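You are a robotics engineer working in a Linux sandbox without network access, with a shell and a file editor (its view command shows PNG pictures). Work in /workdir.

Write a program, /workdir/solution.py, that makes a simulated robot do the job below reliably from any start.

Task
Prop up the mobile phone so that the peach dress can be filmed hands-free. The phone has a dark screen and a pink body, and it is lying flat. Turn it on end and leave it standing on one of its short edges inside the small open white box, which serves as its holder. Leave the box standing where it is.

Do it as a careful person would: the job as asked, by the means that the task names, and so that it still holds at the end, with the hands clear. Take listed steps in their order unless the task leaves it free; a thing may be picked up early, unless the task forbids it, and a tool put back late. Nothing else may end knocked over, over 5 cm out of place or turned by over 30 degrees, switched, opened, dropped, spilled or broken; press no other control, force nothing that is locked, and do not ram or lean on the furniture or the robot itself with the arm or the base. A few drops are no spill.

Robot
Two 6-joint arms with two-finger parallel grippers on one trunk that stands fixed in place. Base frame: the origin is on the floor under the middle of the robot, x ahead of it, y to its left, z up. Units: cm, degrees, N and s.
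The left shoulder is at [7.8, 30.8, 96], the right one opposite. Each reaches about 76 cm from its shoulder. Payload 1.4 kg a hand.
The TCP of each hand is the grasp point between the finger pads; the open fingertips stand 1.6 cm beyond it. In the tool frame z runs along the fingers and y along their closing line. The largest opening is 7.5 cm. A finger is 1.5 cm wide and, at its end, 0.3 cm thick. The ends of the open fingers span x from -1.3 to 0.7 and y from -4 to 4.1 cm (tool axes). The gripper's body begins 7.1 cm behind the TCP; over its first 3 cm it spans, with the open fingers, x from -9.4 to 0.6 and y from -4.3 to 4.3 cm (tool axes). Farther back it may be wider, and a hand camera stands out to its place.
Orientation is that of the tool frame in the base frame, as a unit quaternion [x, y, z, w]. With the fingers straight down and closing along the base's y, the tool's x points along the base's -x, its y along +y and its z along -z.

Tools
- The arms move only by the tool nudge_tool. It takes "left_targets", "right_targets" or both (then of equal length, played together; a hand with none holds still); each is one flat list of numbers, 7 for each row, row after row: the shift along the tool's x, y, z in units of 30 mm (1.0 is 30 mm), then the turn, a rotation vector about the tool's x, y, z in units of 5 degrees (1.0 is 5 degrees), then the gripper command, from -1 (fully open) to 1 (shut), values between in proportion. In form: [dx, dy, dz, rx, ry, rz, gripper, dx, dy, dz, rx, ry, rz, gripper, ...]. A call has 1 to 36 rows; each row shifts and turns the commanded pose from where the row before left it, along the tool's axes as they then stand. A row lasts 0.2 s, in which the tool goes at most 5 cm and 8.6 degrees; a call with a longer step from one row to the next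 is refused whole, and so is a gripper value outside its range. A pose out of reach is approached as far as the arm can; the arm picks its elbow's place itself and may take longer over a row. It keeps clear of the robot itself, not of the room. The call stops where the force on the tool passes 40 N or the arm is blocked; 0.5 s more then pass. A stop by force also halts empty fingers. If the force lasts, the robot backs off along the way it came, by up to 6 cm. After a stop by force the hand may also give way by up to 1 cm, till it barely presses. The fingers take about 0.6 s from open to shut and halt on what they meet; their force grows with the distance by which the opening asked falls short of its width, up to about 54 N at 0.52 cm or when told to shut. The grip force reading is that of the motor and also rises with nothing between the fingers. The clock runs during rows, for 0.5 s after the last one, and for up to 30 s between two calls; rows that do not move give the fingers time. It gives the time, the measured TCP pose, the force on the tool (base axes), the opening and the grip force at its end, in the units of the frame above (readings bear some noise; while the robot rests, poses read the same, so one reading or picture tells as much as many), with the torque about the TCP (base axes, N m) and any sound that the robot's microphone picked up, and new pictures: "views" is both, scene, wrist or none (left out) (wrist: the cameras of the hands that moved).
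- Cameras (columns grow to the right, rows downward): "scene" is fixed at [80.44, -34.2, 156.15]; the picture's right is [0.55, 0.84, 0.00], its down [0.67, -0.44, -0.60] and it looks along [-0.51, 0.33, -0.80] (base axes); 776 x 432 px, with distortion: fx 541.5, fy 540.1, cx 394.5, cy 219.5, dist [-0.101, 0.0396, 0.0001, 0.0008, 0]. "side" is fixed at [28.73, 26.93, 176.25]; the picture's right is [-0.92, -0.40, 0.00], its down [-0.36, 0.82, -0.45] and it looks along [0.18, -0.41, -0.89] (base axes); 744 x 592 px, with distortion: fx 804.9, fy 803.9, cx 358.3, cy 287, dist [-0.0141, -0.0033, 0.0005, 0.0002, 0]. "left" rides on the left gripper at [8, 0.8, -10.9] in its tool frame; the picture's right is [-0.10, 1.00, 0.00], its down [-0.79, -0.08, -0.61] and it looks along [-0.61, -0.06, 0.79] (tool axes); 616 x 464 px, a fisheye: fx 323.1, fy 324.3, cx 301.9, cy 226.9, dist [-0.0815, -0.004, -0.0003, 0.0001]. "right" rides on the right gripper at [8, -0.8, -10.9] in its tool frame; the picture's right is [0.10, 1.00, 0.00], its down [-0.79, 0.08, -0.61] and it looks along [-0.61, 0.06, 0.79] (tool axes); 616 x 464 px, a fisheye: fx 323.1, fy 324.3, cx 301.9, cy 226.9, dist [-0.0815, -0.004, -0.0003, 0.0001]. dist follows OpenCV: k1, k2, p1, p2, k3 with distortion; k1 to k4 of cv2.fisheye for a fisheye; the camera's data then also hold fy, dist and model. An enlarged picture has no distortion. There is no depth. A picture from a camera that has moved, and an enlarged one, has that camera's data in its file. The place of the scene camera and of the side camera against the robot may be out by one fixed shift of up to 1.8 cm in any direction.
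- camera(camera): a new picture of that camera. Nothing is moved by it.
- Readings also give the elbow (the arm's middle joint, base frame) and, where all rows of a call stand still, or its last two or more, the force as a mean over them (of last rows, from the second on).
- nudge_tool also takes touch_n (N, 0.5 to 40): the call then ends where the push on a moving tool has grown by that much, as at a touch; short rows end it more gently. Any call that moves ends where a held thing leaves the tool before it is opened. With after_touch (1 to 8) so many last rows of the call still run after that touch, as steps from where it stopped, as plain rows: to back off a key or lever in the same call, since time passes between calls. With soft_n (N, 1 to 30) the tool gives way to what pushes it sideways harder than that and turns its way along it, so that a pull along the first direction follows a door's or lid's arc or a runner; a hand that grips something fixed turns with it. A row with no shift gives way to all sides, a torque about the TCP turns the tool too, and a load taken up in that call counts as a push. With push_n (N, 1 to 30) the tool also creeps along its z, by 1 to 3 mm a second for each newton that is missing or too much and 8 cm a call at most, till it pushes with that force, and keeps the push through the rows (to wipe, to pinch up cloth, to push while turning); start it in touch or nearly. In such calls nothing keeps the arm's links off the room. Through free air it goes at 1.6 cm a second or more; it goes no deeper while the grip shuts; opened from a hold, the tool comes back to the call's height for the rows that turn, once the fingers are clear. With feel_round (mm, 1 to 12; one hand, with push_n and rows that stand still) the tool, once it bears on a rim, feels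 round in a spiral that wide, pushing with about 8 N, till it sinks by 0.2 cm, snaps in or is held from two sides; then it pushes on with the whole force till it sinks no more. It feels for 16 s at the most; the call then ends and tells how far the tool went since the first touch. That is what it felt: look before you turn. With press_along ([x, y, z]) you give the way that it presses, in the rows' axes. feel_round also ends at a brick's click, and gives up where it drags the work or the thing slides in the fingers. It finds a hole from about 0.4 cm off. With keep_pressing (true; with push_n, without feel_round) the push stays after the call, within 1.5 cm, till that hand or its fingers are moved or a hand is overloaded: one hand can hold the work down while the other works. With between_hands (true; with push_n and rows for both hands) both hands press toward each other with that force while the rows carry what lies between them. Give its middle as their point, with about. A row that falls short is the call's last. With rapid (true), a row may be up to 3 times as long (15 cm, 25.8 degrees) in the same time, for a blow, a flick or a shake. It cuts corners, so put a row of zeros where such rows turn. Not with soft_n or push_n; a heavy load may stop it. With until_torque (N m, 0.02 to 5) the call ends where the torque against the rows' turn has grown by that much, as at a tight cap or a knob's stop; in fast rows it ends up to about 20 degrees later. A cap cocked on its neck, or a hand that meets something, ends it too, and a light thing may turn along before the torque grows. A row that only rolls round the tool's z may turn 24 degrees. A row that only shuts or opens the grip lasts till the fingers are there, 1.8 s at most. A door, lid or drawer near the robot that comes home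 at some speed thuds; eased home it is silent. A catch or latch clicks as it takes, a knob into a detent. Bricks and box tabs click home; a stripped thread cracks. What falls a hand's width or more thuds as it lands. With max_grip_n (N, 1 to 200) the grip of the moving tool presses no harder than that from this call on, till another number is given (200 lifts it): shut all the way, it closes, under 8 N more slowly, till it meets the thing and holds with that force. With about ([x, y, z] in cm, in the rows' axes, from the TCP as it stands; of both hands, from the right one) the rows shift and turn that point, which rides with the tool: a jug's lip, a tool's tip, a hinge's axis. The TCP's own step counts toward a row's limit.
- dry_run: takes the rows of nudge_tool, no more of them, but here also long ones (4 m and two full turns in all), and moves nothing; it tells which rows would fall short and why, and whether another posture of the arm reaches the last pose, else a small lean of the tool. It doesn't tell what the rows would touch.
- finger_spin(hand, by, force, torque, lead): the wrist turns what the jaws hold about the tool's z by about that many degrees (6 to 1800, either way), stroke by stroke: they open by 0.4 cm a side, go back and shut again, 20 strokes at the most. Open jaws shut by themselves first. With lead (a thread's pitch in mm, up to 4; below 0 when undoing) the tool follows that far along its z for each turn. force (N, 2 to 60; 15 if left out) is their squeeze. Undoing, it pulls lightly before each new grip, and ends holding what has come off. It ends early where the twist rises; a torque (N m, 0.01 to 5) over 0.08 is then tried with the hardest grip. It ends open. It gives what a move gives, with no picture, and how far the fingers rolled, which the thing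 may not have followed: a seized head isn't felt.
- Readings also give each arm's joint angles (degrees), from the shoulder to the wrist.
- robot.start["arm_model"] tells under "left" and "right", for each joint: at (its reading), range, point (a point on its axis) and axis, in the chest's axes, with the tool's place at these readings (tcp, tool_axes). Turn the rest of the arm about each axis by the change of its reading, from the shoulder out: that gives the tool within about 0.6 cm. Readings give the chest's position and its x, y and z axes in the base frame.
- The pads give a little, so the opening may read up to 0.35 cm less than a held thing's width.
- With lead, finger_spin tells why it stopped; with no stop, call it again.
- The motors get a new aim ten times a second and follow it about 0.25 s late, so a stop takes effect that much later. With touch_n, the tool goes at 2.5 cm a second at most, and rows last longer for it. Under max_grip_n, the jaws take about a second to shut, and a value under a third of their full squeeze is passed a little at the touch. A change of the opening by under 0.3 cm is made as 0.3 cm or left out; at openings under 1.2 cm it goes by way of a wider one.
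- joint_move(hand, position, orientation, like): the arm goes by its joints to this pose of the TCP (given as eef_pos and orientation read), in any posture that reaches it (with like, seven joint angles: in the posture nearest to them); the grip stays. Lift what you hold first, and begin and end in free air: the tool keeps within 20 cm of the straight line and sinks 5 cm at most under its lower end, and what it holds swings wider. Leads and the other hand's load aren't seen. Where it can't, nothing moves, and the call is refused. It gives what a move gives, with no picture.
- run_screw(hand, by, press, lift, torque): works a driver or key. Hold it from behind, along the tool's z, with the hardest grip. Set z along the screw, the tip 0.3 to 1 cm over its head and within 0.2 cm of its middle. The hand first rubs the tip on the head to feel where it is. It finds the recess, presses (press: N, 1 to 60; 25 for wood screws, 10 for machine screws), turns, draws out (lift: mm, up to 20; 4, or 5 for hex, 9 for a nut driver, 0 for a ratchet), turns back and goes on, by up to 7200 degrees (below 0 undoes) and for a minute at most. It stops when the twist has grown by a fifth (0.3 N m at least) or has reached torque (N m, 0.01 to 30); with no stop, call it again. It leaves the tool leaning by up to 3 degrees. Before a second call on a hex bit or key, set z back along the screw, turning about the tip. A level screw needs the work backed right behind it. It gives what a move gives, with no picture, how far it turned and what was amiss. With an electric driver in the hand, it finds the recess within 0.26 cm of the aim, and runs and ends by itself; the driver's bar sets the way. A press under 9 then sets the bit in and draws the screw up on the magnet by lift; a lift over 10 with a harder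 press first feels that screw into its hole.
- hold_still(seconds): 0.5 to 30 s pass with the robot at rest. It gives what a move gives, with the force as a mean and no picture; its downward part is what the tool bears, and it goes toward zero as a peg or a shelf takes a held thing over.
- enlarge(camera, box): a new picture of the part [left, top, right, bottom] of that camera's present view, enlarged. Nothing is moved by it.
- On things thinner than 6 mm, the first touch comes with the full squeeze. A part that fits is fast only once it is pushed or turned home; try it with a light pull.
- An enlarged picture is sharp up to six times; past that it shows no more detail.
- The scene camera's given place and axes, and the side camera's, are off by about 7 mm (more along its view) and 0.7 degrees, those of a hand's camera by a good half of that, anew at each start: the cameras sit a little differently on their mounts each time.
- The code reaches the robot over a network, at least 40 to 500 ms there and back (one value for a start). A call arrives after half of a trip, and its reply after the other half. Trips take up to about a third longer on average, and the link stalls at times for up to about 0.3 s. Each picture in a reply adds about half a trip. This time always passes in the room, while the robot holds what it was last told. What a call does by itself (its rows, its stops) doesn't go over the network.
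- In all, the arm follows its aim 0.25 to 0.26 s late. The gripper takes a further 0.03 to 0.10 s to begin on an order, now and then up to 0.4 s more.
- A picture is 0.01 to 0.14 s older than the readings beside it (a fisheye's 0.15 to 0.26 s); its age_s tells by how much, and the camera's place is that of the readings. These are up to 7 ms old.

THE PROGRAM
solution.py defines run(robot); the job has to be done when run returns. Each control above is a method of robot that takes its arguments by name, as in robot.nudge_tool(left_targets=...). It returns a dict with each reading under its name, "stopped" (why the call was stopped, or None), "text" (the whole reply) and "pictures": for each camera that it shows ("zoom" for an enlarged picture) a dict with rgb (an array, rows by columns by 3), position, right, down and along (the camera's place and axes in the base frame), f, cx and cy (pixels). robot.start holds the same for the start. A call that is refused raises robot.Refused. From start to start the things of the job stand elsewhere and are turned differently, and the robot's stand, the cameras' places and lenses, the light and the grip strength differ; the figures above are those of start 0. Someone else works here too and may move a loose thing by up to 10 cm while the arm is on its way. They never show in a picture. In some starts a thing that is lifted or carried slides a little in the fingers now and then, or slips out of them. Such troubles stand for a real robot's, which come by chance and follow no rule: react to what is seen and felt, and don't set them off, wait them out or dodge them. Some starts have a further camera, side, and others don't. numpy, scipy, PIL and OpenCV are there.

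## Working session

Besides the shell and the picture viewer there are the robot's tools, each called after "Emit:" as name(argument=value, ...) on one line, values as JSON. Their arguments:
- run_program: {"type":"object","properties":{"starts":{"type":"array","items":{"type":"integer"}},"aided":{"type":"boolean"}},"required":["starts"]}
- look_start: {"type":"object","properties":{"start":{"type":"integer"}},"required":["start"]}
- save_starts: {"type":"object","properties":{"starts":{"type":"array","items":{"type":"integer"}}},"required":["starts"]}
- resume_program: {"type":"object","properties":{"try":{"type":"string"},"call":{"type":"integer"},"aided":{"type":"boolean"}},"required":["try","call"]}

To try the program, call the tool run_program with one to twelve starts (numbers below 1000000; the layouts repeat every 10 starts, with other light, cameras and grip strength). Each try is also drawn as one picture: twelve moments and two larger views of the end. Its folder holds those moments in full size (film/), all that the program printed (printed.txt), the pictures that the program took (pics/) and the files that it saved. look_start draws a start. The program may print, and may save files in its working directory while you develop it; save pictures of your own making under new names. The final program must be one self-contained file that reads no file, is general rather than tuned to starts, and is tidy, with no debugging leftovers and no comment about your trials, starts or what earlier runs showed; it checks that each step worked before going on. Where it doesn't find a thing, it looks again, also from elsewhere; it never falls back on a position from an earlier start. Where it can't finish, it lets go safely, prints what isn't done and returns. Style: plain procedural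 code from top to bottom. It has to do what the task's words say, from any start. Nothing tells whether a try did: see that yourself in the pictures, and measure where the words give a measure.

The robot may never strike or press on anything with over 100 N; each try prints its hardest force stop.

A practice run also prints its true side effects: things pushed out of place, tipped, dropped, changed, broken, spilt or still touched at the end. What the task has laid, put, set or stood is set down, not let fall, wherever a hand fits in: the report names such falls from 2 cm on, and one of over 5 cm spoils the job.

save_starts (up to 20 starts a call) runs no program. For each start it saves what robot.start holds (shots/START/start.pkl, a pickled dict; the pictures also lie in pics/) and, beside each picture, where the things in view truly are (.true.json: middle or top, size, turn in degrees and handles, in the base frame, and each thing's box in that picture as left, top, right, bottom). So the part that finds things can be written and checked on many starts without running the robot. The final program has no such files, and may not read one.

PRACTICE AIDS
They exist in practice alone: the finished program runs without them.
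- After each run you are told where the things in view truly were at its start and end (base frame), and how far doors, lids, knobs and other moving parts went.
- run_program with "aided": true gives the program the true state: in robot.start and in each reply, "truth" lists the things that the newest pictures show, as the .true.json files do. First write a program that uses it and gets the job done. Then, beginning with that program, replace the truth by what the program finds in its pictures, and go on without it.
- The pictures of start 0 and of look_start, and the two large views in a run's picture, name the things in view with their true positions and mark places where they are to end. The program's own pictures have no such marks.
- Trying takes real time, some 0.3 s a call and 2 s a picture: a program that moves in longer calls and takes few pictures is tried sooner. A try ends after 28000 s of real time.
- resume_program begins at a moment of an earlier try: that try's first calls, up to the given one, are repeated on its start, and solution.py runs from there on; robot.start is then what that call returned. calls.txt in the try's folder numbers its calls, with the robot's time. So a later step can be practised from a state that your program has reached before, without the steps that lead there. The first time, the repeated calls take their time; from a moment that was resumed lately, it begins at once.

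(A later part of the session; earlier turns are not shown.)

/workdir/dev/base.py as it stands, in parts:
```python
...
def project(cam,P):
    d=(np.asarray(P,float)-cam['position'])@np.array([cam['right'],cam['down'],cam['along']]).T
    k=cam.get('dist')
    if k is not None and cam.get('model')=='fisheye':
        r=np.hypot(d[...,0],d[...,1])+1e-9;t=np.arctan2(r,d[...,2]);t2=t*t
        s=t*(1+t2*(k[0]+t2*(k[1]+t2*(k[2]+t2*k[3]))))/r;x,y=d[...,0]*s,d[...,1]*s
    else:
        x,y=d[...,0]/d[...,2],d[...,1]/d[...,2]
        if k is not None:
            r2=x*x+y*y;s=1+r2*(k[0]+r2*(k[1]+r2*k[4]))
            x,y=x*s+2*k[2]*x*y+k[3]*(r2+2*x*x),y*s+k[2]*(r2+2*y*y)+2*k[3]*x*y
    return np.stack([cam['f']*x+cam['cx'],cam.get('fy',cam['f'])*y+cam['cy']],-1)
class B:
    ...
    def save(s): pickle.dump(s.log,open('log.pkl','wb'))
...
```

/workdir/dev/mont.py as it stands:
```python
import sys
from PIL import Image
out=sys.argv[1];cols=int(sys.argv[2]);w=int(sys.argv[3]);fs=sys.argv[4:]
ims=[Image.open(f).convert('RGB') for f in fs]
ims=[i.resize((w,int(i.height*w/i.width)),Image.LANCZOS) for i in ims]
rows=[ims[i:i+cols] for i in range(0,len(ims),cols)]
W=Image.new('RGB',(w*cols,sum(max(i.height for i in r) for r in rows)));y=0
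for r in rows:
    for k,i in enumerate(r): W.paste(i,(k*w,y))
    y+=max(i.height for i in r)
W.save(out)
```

View /workdir/v.png

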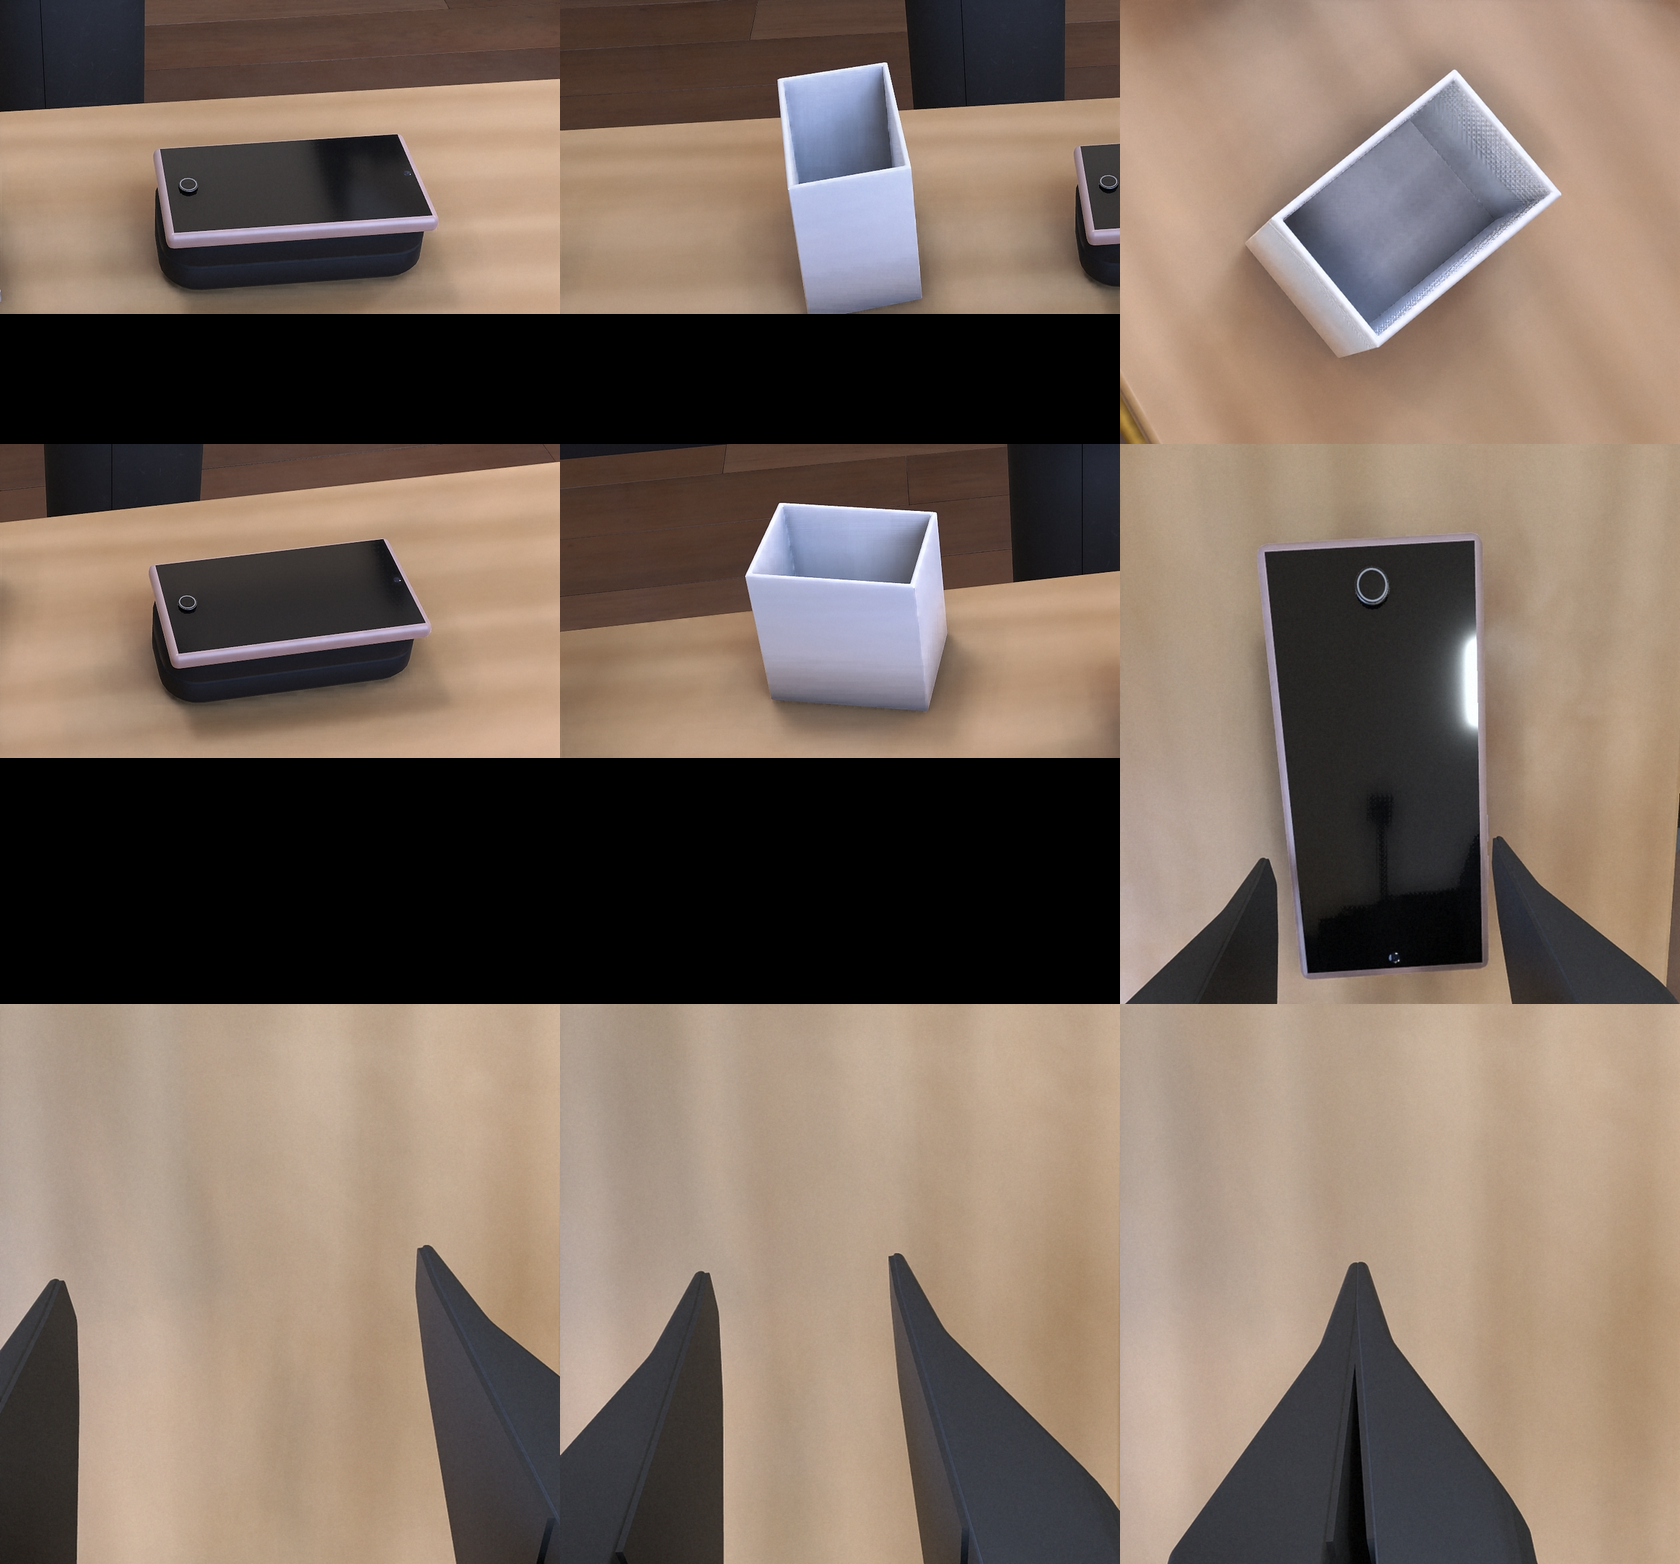

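```bash
cd /workdir/dev; cat > vis.py <<'E'
import numpy as np, cv2
from scipy.spatial.transform import Rotation as Rot
from scipy.ndimage import gaussian_filter1d
from base import project
PHONE=np.array([7.38,3.58,0.45]); PHONE_ROUND=0.3; SCREEN=np.array([7.18,3.38,0.46])
BOX=np.array([3.1,4.6,4.85]); WALL=0.3; BOX_ROUND=0.05
def unit(v): return v/np.maximum(np.linalg.norm(v,axis=-1,keepdims=True),1e-9)
def frame(R,p):
    T=np.eye(4);T[:3,:3]=R;T[:3,3]=p;return T
def apply(T,P): return np.asarray(P)@T[:3,:3].T+T[:3,3]
def inverse(T): return frame(T[:3,:3].T,-T[:3,:3].T@T[:3,3])
def turn(v): return Rot.from_rotvec(np.radians(v)).as_matrix()
def line(a,b,out,kind):
    n=int(np.linalg.norm(b-a)/0.4)
    t=np.linspace(0.06,0.94,n)[:,None]
    return np.c_[a+t*(b-a),np.tile(np.r_[unit(b-a),out,kind],(n,1))]
def outline(half,radius,eye,kind):
    parts=[];core=half-radius
    for k in range(3):
        i,j=(k+1)%3,(k+2)%3
        if half[k]<1: continue
        for si in(1,-1):
            for sj in(1,-1):
                if (si*eye[i]>core[i])==(sj*eye[j]>core[j]): continue
                mid,axis=np.zeros(3),np.eye(3)[k];mid[i],mid[j]=si*core[i],sj*core[j]
                out=unit(np.cross(axis,eye-mid));out*=np.sign(out[i]*si+out[j]*sj)
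                mid=mid+radius*out
                parts.append(line(mid-core[k]*axis,mid+core[k]*axis,out,kind))
    return parts
def ring(half,kind):
    parts=[]
    for k in(0,1):
        for s in(1,-1):
            out=s*np.eye(3)[k];mid=out*half[k]+[0,0,half[2]];d=np.eye(3)[1-k]*half[1-k]
            parts.append(line(mid-d,mid+d,out,kind))
    return parts
def phone_edges(eye):
    parts=outline(PHONE,PHONE_ROUND,eye,0)
    if unit(eye)[2]>0.2: parts+=ring(SCREEN,1)
    return np.vstack(parts)
def box_edges(eye):
    return np.vstack(outline(BOX,BOX_ROUND,eye,2)+ring(BOX-[WALL,WALL,0],3))
def sample(img,uv):
    uv=uv.astype(np.float32)
    return cv2.remap(img,uv[...,0],uv[...,1],cv2.INTER_LINEAR,borderMode=cv2.BORDER_REPLICATE)
def strength(prof,kind,scale):
    d=gaussian_filter1d(prof,1.0,axis=1,order=1)
    g=np.linalg.norm(d,axis=2)
    lum=d.sum(2)
    g=np.where(((kind==1)|(kind==3))[:,None]&(lum<0),0,g)
    return g,g/(g+8)
def observe(cam,edges,T,spread):
    E=edges(apply(inverse(T),cam['position']))
    P=apply(T,E[:,:3]);u=project(cam,P)
    tan=unit(project(cam,P+0.05*E[:,3:6]@T[:3,:3].T)-u)
    nrm=np.c_[-tan[:,1],tan[:,0]]
    G=np.stack([((project(cam,P+0.01*e)-u)*nrm).sum(1)*100 for e in np.eye(3)],1)
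    flip=np.sign((G*(E[:,6:9]@T[:3,:3].T)).sum(1))[:,None];nrm*=flip;G*=flip
    h,w=cam['rgb'].shape[:2]
    ok=(u>2).all(1)&(u<[w-3,h-3]).all(1)
    E,P,u,tan,nrm,G=(a[ok] for a in(E,P,u,tan,nrm,G))
    J=np.c_[G,np.radians(np.cross(P-T[:3,3],G))]
    scale=np.linalg.norm(G,axis=1)
    reach=int(min(150,6+2.5*np.sqrt(((J@spread)**2).sum(1)).max()))
    s=np.arange(-reach,reach+1.)
    img=cam['rgb'].astype(np.float32)
    uv=u[:,None]+s[None,:,None]*nrm[:,None]
    prof=sum(sample(img,uv+k*tan[:,None]) for k in(-1.5,0,1.5))/3
    g,q=strength(prof,E[:,9],scale)
    peak=(g[:,1:-1]>g[:,:-2])&(g[:,1:-1]>=g[:,2:])
    idx=np.argsort(-np.where(peak,q[:,1:-1],0),axis=1)[:,:5]+1
    a,b,c=(np.take_along_axis(g,idx+k,1) for k in(-1,0,1))
    off=s[idx]+np.clip(0.5*(a-c)/np.minimum(a-2*b+c,-1e-6),-.5,.5)
    q=np.take_along_axis(q,idx,1)*np.take_along_axis(peak,idx-1,1)
    noise=np.hypot(0.5,0.03*scale)
    return dict(J=J/noise[:,None],off=off/noise[:,None],q=q,kind=E[:,9],u=u,nrm=nrm,noise=noise,E=E,scale=scale)
def fit(cams,edges,T0,spread,tries=150,dbg=None):
    rng=np.random.default_rng(0);T=T0;total=np.zeros(6)
    if spread.ndim==1: spread=np.diag(spread)
    for stage,(n,size) in enumerate(((tries,1.0),(10,0.2),(1,0.04))):
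        obs=[observe(c,edges,T,spread*size) for c in cams]
        J,off,q=(np.vstack([o[k] for o in obs]) for k in('J','off','q'))
        J=J@spread
        x=rng.normal(size=(n,6))*size;x[0]=0
        wide=max(1.5,0.3*size*np.sqrt((J**2).sum(1).mean()))
        JJ=(J[:,:,None]*J[:,None]).reshape(-1,36)
        for sig in np.geomspace(wide,1.0,12):
            r=off[None]-(x@J.T)[:,:,None]
            w=q*np.exp(-0.5*(r/sig)**2)
            w/=0.15+w.sum(2,keepdims=True)
            k=0.25/sig**2
            H=k*(w.sum(2)@JJ).reshape(-1,6,6)+np.eye(6)
            x=np.linalg.solve(H,(k*(w*off).sum(2)@J-total)[...,None])[...,0]
        r=off[None]-(x@J.T)[:,:,None]
        match=(q*np.exp(-0.5*(r/1.5)**2)).max(2)
        b=np.argmax(match.sum(1)-1.0*((x+total)**2).sum(1))
        d=spread@x[b];total=total+x[b]
        T=frame(turn(d[3:])@T[:3,:3],T[:3,3]+d[:3])
    if dbg is not None: dbg.update(obs=obs,r=r[b],match=match[b],total=total,pick=(q*np.exp(-0.5*(r[b]/2.5)**2)).argmax(1),cov=spread@np.linalg.inv(H[b])@spread.T)
    return T,match[b].mean()
def draw(cam,edges,T,img=None,k=1):
    img=cv2.resize(cam['rgb'],None,fx=k,fy=k,interpolation=cv2.INTER_CUBIC) if img is None else img
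    E=edges(apply(inverse(T),cam['position']))
    for u,kind in zip(project(cam,apply(T,E[:,:3])),E[:,9]):
        cv2.circle(img,tuple(int(round(v)) for v in np.clip((u+.5)*k-.5,-1e4,1e4)),1,[(255,0,0),(0,255,0)][int(kind)%2],-1)
    return img
E
cat > cal1.py <<'E'
import pickle,glob,time
from vis import *
import vis
from PIL import Image
np.set_printoptions(precision=2,suppress=True,linewidth=160)
ims=[]
for d in ('003_start1','003_start3','003_start6'):
    L=pickle.load(open(f'../runs/{d}/log.pkl','rb'))
    tr={t['name']:t for e in L[:6] for t in (e['truth'] or []) if 'centre' in t}
    for e in L:
        if e['tag'] in('phone','hoverz'): T0=frame(turn([0,0,90]),[*tr['phone']['centre'][:2],84.6]);ed=phone_edges
        elif e['tag']=='box': T0=frame(turn([0,0,tr['small gift box']['yaw']]),[*tr['small gift box']['centre'][:2],84.85]);ed=box_edges
        else: continue
        sp=np.array([1.2,1.2,1.2,.7,.7,1]) if e['cam']!='left' else np.array([1,1,1,4,4,4.])
        dbg={};t=time.time();T,q=fit([e['pic']],ed,T0,sp,dbg=dbg)
        o=dbg['obs'][0];r=np.take_along_axis(dbg['r'],dbg['pick'][:,None],1)[:,0]*o['noise']/o['scale']
        s=''
        for k in np.unique(o['kind']):
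            for ax in range(3):
                m=(o['kind']==k)&(np.abs(o['E'][:,3+ax])>.9)&(np.abs(r)<.15)
                if m.sum()>4: s+=f' k{int(k)}a{ax} {np.median(r[m]):+.3f}'
        print(d[-1],e['cam'],e['tag'],'%.2f'%q,T[:3,3]-T0[:3,3],np.degrees(Rot.from_matrix(T[:3,:3]@T0[:3,:3].T).as_rotvec()),s,'%.2fs'%(time.time()-t))
        Image.fromarray(draw(e['pic'],ed,T)).save(f'o{len(ims):02d}.png');ims.append(1)
E
python3 cal1.py; python3 mont.py ../v.png 3 600 o00.png o01.png o07.png o04.png o05.png o03.png
```

```text
1 scene phone 0.73 [-0.82  0.61 -1.02] [-0.22  0.77  1.3 ]  k0a0 +0.007 k0a1 -0.035 k1a0 +0.000 k1a1 +0.030 0.05s
1 scene box 0.79 [-0.3   0.46 -0.93] [0.32 0.11 0.59]  k2a0 +0.003 k2a1 -0.003 k2a2 -0.007 k3a0 +0.006 k3a1 +0.005 0.04s
1 side phone 0.64 [-0.45  0.64 -2.79] [ 0.27  0.34 -0.21]  k0a0 +0.016 k0a1 +0.042 k1a0 -0.007 k1a1 -0.023 0.05s
1 side box 0.76 [-0.87  0.84 -1.16] [-0.23  0.34 -0.45]  k2a0 -0.003 k2a1 -0.002 k2a2 -0.008 k3a0 +0.008 k3a1 +0.020 0.04s
1 left hoverz 0.55 [ 0.26 -0.73  0.31] [-0.54 -0.53 -1.78]  k0a0 +0.009 k0a1 -0.062 k1a0 +0.006 k1a1 +0.021 0.04s
1 left hoverz 0.57 [ 0.03 -0.71  0.3 ] [ 0.54 -4.43 -1.14]  k0a0 +0.010 k0a1 -0.029 k1a0 -0.007 k1a1 +0.033 0.04s
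3 scene phone 0.76 [ 0.81  0.64 -1.83] [-0.59  1.62  0.5 ]  k0a0 +0.011 k0a1 -0.043 k1a0 -0.002 k1a1 +0.014 0.04sTraceback (most recent call last):
  File "/workdir/dev/cal1.py", line 12, in <module>
    elif e['tag']=='box': T0=frame(turn([0,0,tr['small gift box']['yaw']]),[*tr['small gift box']['centre'][:2],84.85]);ed=box_edges
                                             ~~^^^^^^^^^^^^^^^^^^
KeyError: 'small gift box'
Traceback (most recent call last):
  File "/workdir/dev/mont.py", line 4, in <module>
    ims=[Image.open(f).convert('RGB') for f in fs]
         ~~~~~~~~~~^^^
FileNotFoundError: [Errno 2] No such file or directory: 'o07.png'
```

View /workdir/v.png

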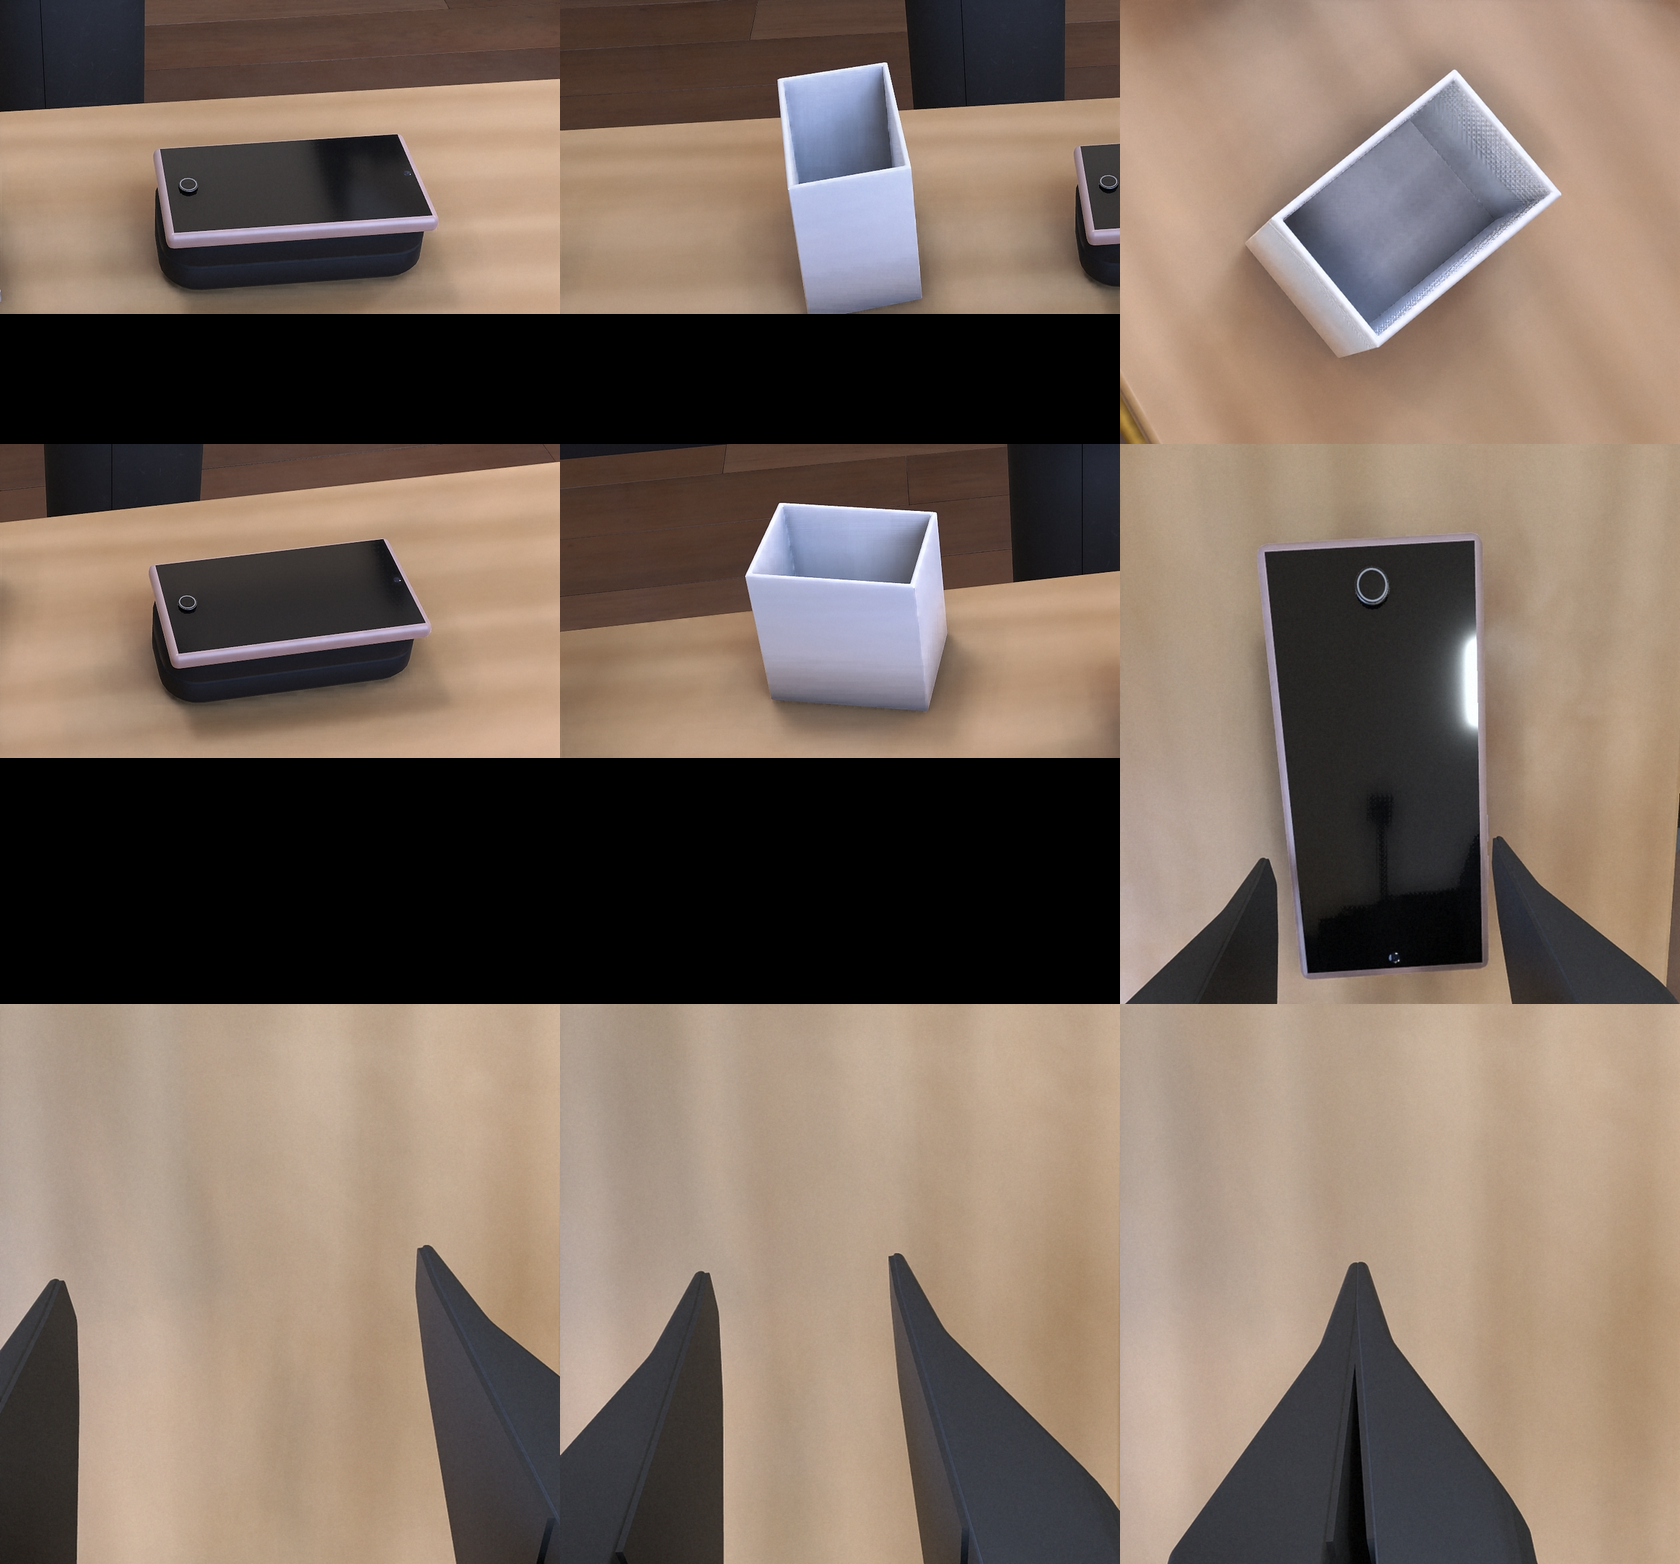

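```bash
cd /workdir/dev; cat > cal1.py <<'E'
import pickle,glob,time,json
from vis import *
import vis
from PIL import Image
np.set_printoptions(precision=3,suppress=True,linewidth=160)
def tru(s): return {t['name']:t for t in json.load(open(f'../shots/{s}/pics/000_scene.true.json'))['things'] if 'centre' in t}
items=[]
for s in (1,3,6):
    L=pickle.load(open(f'../runs/003_start{s}/log.pkl','rb'));tr=tru(s)
    for e in L:
        if e['tag'] in('phone','hoverz'): T0=frame(turn([0,0,90]),[*tr['phone']['centre'][:2],84.6]);ed=phone_edges
        elif e['tag']=='box': T0=frame(turn([0,0,tr['small gift box']['yaw']]),[*tr['small gift box']['centre'][:2],84.85]);ed=box_edges
        else: continue
        items.append((s,e,T0,ed))
def setp(p):
    vis.PHONE[1:]=p[:2];vis.PHONE_ROUND=p[2];vis.SCREEN[:]=p[3:6]
p=np.r_[vis.PHONE[1:],vis.PHONE_ROUND,vis.SCREEN];vis.PHONE[0]=7.38
for it in range(5):
    HH=np.diag(1/np.array([.1,.1,.1,.2,.2,.1])**2);bb=np.zeros(6)
    for s,e,T0,ed in items:
        sp=np.array([1.5,1.5,1.5,.7,.7,1]) if e['cam']!='left' else np.array([1,1,1,4,4,4.])
        setp(p);dbg={};T,q=fit([e['pic']],ed,T0,sp,dbg=dbg)
        if it==4: print(s,e['cam'],e['tag'],'%.2f'%q,T[:3,3]-T0[:3,3],np.degrees(Rot.from_matrix(T[:3,:3]@T0[:3,:3].T).as_rotvec()))
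        if ed is box_edges: continue
        o=observe(e['pic'],ed,T,np.diag(sp)*.01)
        w=o['q']*np.exp(-.5*(o['off']/2)**2);k=w.argmax(1);r=o['off'][np.arange(len(k)),k];w=w.max(1)
        D=[]
        for j in range(6):
            pp=p.copy();pp[j]+=1e-4;setp(pp);o2=observe(e['pic'],ed,T,np.diag(sp)*.01)
            if o2['u'].shape!=o['u'].shape: D=None;break
            D.append(((o2['u']-o['u'])*o['nrm']).sum(1)/1e-4/o['noise'])
        if D is None: print('skip');continue
        A=np.c_[o['J'],np.array(D).T];H=A.T@(A*w[:,None])*.25;H[:6,:6]+=np.diag(1/sp**2);b=A.T@(w*r)*.25
        K=H[6:,:6]@np.linalg.inv(H[:6,:6]);HH+=H[6:,6:]-K@H[:6,6:];bb+=b[6:]-K@b[:6]
    p=p+np.linalg.solve(HH,bb);print(p,np.sqrt(np.diag(np.linalg.inv(HH))))
E
python3 cal1.py
```

```text
[3.6   0.52  0.455 7.195 3.381 0.494] [0.006 0.046 0.079 0.011 0.006 0.012]
[3.606 0.613 0.58  7.225 3.394 0.504] [0.006 0.047 0.081 0.012 0.006 0.012]
[3.589 0.734 0.738 7.224 3.402 0.52 ] [0.006 0.046 0.081 0.012 0.006 0.012]
[3.557 0.869 0.868 7.234 3.413 0.541] [0.006 0.046 0.08  0.012 0.006 0.012]
1 scene phone 0.79 [-1.626  1.049 -1.988] [-0.503  1.506  1.532]
1 scene box 0.79 [-0.3    0.458 -0.929] [0.322 0.107 0.591]
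1 side phone 0.72 [-0.293  0.57  -3.757] [ 0.353  0.759 -0.15 ]
1 side box 0.76 [-0.867  0.842 -1.162] [-0.224  0.337 -0.447]
1 left hoverz 0.74 [ 0.268 -0.651  0.048] [-2.963 -2.306 -1.845]
1 left hoverz 0.75 [ 0.019 -0.577  0.117] [-2.24  -3.302 -1.731]
3 scene phone 0.78 [ 0.535  0.722 -2.14 ] [-0.393  1.241  0.327]
3 scene box 0.77 [ 1.641  0.312 -0.96 ] [-0.073 -0.212  0.165]
3 side phone 0.80 [ 0.51   0.974 -3.277] [0.333 0.754 0.102]
3 side box 0.78 [-0.076  0.258 -0.569] [0.153 0.482 0.398]
3 left hoverz 0.77 [ 0.799 -0.343 -0.204] [-0.805 -1.194  0.619]
3 left hoverz 0.79 [ 0.671 -0.471 -0.053] [-0.238 -1.997  0.705]
6 scene phone 0.75 [ 0.06   3.561 -3.084] [ 0.652 -0.374  0.182]
6 scene box 0.70 [-0.437  1.18  -0.217] [ 0.308 -0.662  0.562]
6 side phone 0.77 [ 0.402 -0.61  -3.555] [ 0.065  0.338 -0.211]
6 side box 0.78 [-0.39   0.087 -0.615] [-0.44  -0.43   0.261]
6 left hoverz 0.73 [-0.432  0.271 -2.46 ] [ 0.968  1.032 -2.201]
6 left hoverz 0.74 [-0.457  0.058 -2.252] [ 1.681  0.208 -2.098]
[3.515 0.935 0.864 7.259 3.421 0.545] [0.005 0.046 0.08  0.012 0.006 0.012]
```

```bash
cd /workdir/dev; cat > cal2.py <<'E'
exec(open('cal1.py').read().split('def setp')[0])
out=[]
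for s,e,T0,ed in items:
    if ed is box_edges: continue
    if (s,e['cam']) not in((3,'scene'),(3,'side'),(6,'scene')):continue
    sp=np.array([1.5,1.5,1.5,.7,.7,1]);T,q=fit([e['pic']],ed,T0,sp)
    im=draw(e['pic'],ed,T,k=5)
    for c in ([7.3,3.5,0],[-7.3,3.5,0],[7.3,-3.5,0]):
        u=(project(e['pic'],apply(T,c))*5).astype(int);out.append(im[u[1]-150:u[1]+150,u[0]-200:u[0]+200])
Image.fromarray(np.vstack([np.hstack(out[i:i+3]) for i in(0,3,6)])).save('../v.png')
E
python3 cal2.py
```

```text
(no output)
```

View /workdir/v.png

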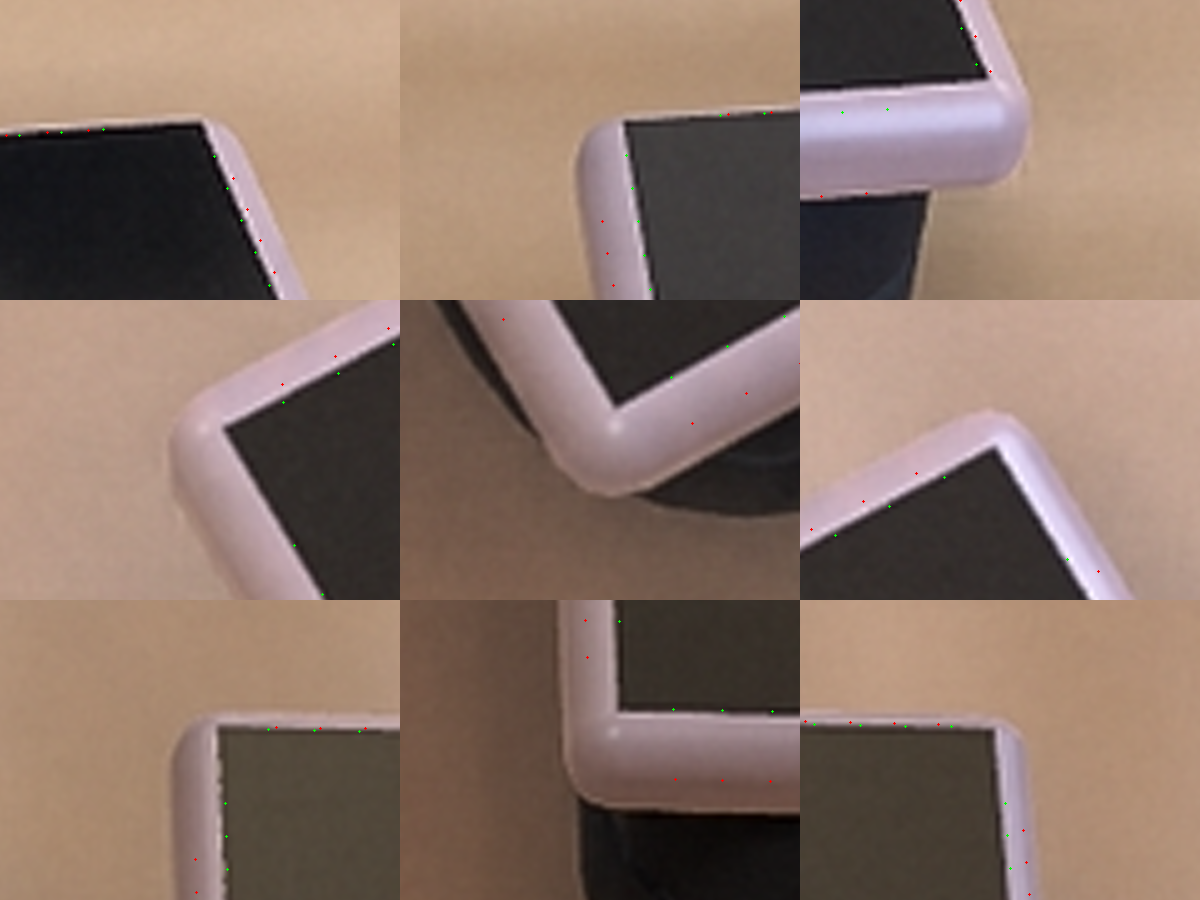

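```bash
cd /workdir/dev; sed -i 's/^PHONE=.*/PHONE=np.array([7.4,3.6,0.48]); PHONE_ROUND=0.33; SCREEN=np.array([7.03,3.27,0.5])/' vis.py; sed -i 's/vis.PHONE\[0\]=7.38/vis.PHONE[0]=7.4/' cal1.py; python3 cal1.py
```

```text
[3.627 0.44  0.337 6.998 3.279 0.563] [0.005 0.046 0.08  0.011 0.006 0.011]
[3.647 0.428 0.343 6.992 3.29  0.566] [0.005 0.045 0.079 0.01  0.006 0.01 ]
[3.652 0.415 0.337 6.991 3.291 0.572] [0.005 0.045 0.079 0.01  0.006 0.01 ]
[3.654 0.41  0.333 6.991 3.292 0.574] [0.005 0.045 0.079 0.01  0.006 0.01 ]
1 scene phone 0.87 [-0.434  0.549 -0.579] [ 0.353 -0.19   0.846]
1 scene box 0.79 [-0.3    0.458 -0.929] [0.322 0.107 0.591]
1 side phone 0.83 [-0.79   0.822 -1.128] [-0.012  0.03  -0.203]
1 side box 0.76 [-0.867  0.842 -1.162] [-0.224  0.337 -0.447]
1 left hoverz 0.73 [ 0.233 -0.628  0.734] [-1.508 -3.321 -1.595]
1 left hoverz 0.69 [-0.009 -0.535  0.663] [-1.77  -3.441 -1.643]
3 scene phone 0.87 [ 1.931  0.299 -0.728] [ 0.069 -0.131 -0.125]
3 scene box 0.77 [ 1.641  0.312 -0.96 ] [-0.073 -0.212  0.165]
3 side phone 0.83 [-0.113  0.234 -0.45 ] [0.24  0.409 0.082]
3 side box 0.78 [-0.076  0.258 -0.569] [0.153 0.482 0.398]
3 left hoverz 0.78 [ 0.747 -0.324  0.508] [ 0.482 -1.578  0.918]
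3 left hoverz 0.75 [ 0.617 -0.428  0.52 ] [ 0.229 -1.842  0.86 ]
6 scene phone 0.80 [-0.505  1.071 -0.024] [ 0.046 -0.319  0.122]
6 scene box 0.70 [-0.437  1.18  -0.217] [ 0.308 -0.662  0.562]
6 side phone 0.84 [-0.317  0.199 -0.42 ] [ 0.222 -0.351 -0.132]
6 side box 0.78 [-0.39   0.087 -0.615] [-0.44  -0.43   0.261]
6 left hoverz 0.74 [-0.442  0.254 -1.642] [ 2.997 -0.439 -1.917]
6 left hoverz 0.70 [-0.474  0.067 -1.59 ] [ 2.813 -0.319 -1.943]
[3.655 0.408 0.334 6.992 3.293 0.575] [0.005 0.045 0.079 0.01  0.006 0.01 ]
```

```bash
cd /workdir/dev; sed -i 's/^PHONE=.*/PHONE=np.array([7.4,3.65,0.42]); PHONE_ROUND=0.34; SCREEN=np.array([6.99,3.29,0.56])/' vis.py; cat > cal3.py <<'E'
import pickle
from vis import *
from scipy.optimize import least_squares
from skimage import measure
E
cat > cal3.py <<'E'
import pickle
from vis import *
from scipy.optimize import least_squares
import matplotlib
E
python3 -c "import matplotlib; print('mpl')"; cat > cal3.py <<'E'
import pickle
from vis import *
from scipy.optimize import least_squares
np.set_printoptions(precision=3,suppress=True,linewidth=160)
def rays(cam,uv):
    uv=np.atleast_2d(uv);return unit(np.c_[(uv[:,0]-cam['cx'])/cam['f'],(uv[:,1]-cam['cy'])/cam['f'],np.ones(len(uv))]@np.array([cam['right'],cam['down'],cam['along']]))
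views=[]
for s in (1,3,6):
    L=pickle.load(open(f'../runs/003_start{s}/log.pkl','rb'))
    V=[]
    for e in L:
        if e['tag']!='fingz' or e['read']['left_opening']<1: continue
        T=frame(Rot.from_quat(e['read']['left_orientation']).as_matrix(),e['read']['left_eef_pos']);Ti=inverse(T)
        c=dict(e['pic']);c['position']=apply(Ti,c['position'])
        for k in('right','down','along'):c[k]=Ti[:3,:3]@c[k]
        g=cv2.resize(cv2.GaussianBlur(c['rgb'][...,0].astype(np.float32),(0,0),.7),None,fx=4,fy=4,interpolation=cv2.INTER_CUBIC)
        m=(g<(np.median(g[:600])+np.percentile(g,3))/2).astype(np.uint8)
        cs=sorted(cv2.findContours(m,cv2.RETR_EXTERNAL,cv2.CHAIN_APPROX_NONE)[0],key=len)[-2:]
        cs=sorted([(x[:,0]+.5)/4-.5 for x in cs],key=lambda x:x[:,0].mean())
        for sg,x in zip((-1,1),cs):
            top=x[x[:,1]<x[:,1].min()+2];tip=np.array([top[:,0].mean(),x[:,1].min()])
            x=x[(x[:,0]>2)&(x[:,0]<612)&(x[:,1]<612)]
            V.append((c,sg,e['read']['left_opening']/2,tip,x))
    def res(p): return np.concatenate([project(c,[p[0],p[1]+sg*(o+p[3]),p[2]])-tip for c,sg,o,tip,x in V])
    r=least_squares(res,[0,0,1.6,.1]);print(s,r.x,r.fun,V[0][0]['position'])
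    views.append((V,r.x))
# silhouettes on the pad plane and the outer edge
for V,p in views:
    sh=np.array([0,0,1.6])-p[:3]
    for c,sg,o,tip,x in V[:2]:
        pos=c['position']+sh
        inner=x[np.array([sg*(q[0]-x[np.abs(x[:,1]-q[1])<.3,0].mean())<0 for q in x])]
        d=rays(c,inner);t=(sg*o-pos[1])/d[:,1];P=pos+t[:,None]*d
        o_=np.argsort(inner[:,1]);P=P[o_];yy=inner[o_,1]-tip[1]
        print(sg,' '.join('(%.2f %.2f)'%tuple(P[np.abs(yy-k)<2].mean(0)[[0,2]]) for k in(8,20,35,50,70,100,140,180,240) if (np.abs(yy-k)<2).any()))
pickle.dump(views,open('fing.pkl','wb'))
E
python3 cal3.py
```

```text
1 [ 0.455 -0.267  1.539  0.194] [-0.583 -0.575 -0.286  2.522  0.379 -1.799  0.487 -0.212] [  8.058   0.902 -10.987]
3 [ 1.068 -0.499  1.196  0.164] [-0.033 -0.352  0.118  1.372 -0.097 -1.137  0.011  0.08 ] [  8.      0.729 -11.034]
6 [-0.025  0.427  2.074  0.158] [-0.059 -0.752  0.061  0.678 -0.019 -0.181  0.015  0.23 ] [  8.069   0.88  -11.01 ]
-1 (-0.16 1.51) (-0.44 1.51) (-0.81 1.51) (-1.13 1.43) (-1.41 1.13) (-1.82 0.73)
1 (-0.09 1.59) (-0.37 1.60) (-0.71 1.60) (-1.03 1.55) (-1.31 1.27) (-1.70 0.80) (-2.20 0.19) (-2.59 -0.52) (-3.09 -1.56)
-1 (-0.20 1.59) (-0.46 1.59) (-0.81 1.60) (-1.12 1.55) (-1.81 0.85)
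1 (-0.22 1.78) (-0.47 1.77) (-0.80 1.78) (-1.12 1.76) (-1.41 1.51) (-1.80 1.07) (-2.31 0.51) (-2.74 -0.17) (-3.27 -1.19)
-1 (-0.18 1.52) (-0.48 1.52) (-0.86 1.52) (-1.16 1.39) (-1.45 1.07) (-1.88 0.61) (-2.89 -0.72) (-3.55 -1.73)
1 (-0.26 1.77) (-0.54 1.77) (-0.90 1.76) (-1.23 1.69) (-1.52 1.38) (-1.94 0.90) (-2.47 0.27) (-2.91 -0.48) (-3.49 -1.52)Traceback (most recent call last):
  File "<string>", line 1, in <module>
    import matplotlib; print('mpl')
    ^^^^^^^^^^^^^^^^^
ModuleNotFoundError: No module named 'matplotlib'
```

```bash
cd /workdir/dev; cat > cal4.py <<'E'
import pickle
from vis import *
from scipy.optimize import least_squares
from scipy.spatial import cKDTree
np.set_printoptions(precision=2,suppress=True,linewidth=160)
views=pickle.load(open('fing.pkl','rb'))
def rays(cam,uv):
    uv=np.atleast_2d(uv);return unit(np.c_[(uv[:,0]-cam['cx'])/cam['f'],(uv[:,1]-cam['cy'])/cam['f'],np.ones(len(uv))]@np.array([cam['right'],cam['down'],cam['along']]))
for V,p in views[:2]:
    sh=np.array([0.45,0,1.6])-p[:3]
    for c,sg,o,tip,x in V[2:4]:
        pos=c['position']+sh
        inner=x[np.array([sg*(q[0]-x[np.abs(x[:,1]-q[1])<.3,0].mean())>0 for q in x])]
        d=rays(c,inner);t=(0.5-pos[0])/d[:,0];P=pos+t[:,None]*d;P[:,1]=P[:,1]*sg-o
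        yy=inner[:,1]-tip[1]
        print(sg,' '.join('(%.2f %.2f)'%tuple(P[np.abs(yy-k)<2].mean(0)[[1,2]]) for k in(6,20,40,60,80,100,140,180,240) if (np.abs(yy-k)<2).any()))
S0=np.array([[[.2,0,1.6],[-.55,0,1.6]],[[-.95,0,1.3],[-1.8,0,.3]],[[-2.1,0,-.15],[-2.7,0,-1.2]],[[.5,.3,1.4],[.5,.65,-.3]],[[.5,.9,-.9],[.5,1.7,-2.7]]])
free=np.ones(S0.shape,bool);free[:3,:,1]=False
def res(v):
    S=S0.copy();S[free]+=v[18:];out=[v[18:]/.15]
    for i,(V,p) in enumerate(views):
        d=v[6*i:6*i+6];out.append(d[3:]/.4);T=frame(turn(d[3:]),p[:3]-[.45,0,1.6]+d[:3]);out.append(d[:3]/.1)
        for j,(c,sg,o,tip,x) in enumerate(V):
            for a,b in S:
                P=a+np.linspace(0,1,6)[:,None]*(b-a);P[:,1]=sg*(P[:,1]+o)
                u=project(c,apply(T,P));t=unit(u[-1]-u[0]);n=np.array([-t[1],t[0]])
                k=trees[i][j].query(u,k=8)[1]
                ok=(u>3).all(1)&(u<611).all(1)
                out.append(((x[k].mean(1)-u)@n)*ok/.5)
    return np.concatenate(out)
trees=[[cKDTree(x[4]) for x in V] for V,p in views]
r=least_squares(res,np.zeros(18+free.sum()),loss='soft_l1',diff_step=None,x_scale=.1,max_nfev=40)
S=S0.copy();S[free]+=r.x[18:];print(r.x[:18].reshape(3,6));print(S.round(2).tolist(),np.sqrt(np.mean(r.fun**2))*.5)
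E
python3 cal4.py
```

```text
-1 (0.29 1.26) (0.37 0.79) (0.47 0.16) (0.57 -0.42) (0.66 -0.97) (0.79 -1.48) (1.16 -2.39) (1.49 -3.20)
1 (0.30 1.27) (0.40 0.77) (0.52 0.10) (0.64 -0.52) (0.75 -1.09) (0.95 -1.63) (1.38 -2.62) (1.75 -3.49) (2.23 -4.59)
-1 (0.27 1.28) (0.35 0.82) (0.46 0.20) (0.56 -0.38) (0.65 -0.92) (0.79 -1.42) (1.16 -2.31)
1 (0.27 1.27) (0.36 0.77) (0.48 0.11) (0.59 -0.51) (0.70 -1.07) (0.89 -1.61) (1.30 -2.59) (1.66 -3.43) (2.11 -4.51)
[[ 0.03  0.01 -0.1   0.58  0.12 -0.3 ]
 [-0.06 -0.01  0.02  0.19  0.08 -0.17]
 [-0.03 -0.02 -0.01  0.15 -0.19 -0.07]]
[[[0.2, 0.0, 1.63], [-0.55, 0.0, 1.63]], [[-0.93, 0.0, 1.29], [-1.81, 0.0, 0.31]], [[-2.12, 0.0, -0.14], [-2.76, 0.0, -1.17]], [[0.51, 0.27, 1.4], [0.49, 0.59, -0.31]], [[0.51, 0.68, -0.99], [0.49, 1.43, -2.81]]] 0.5351797775382701
```

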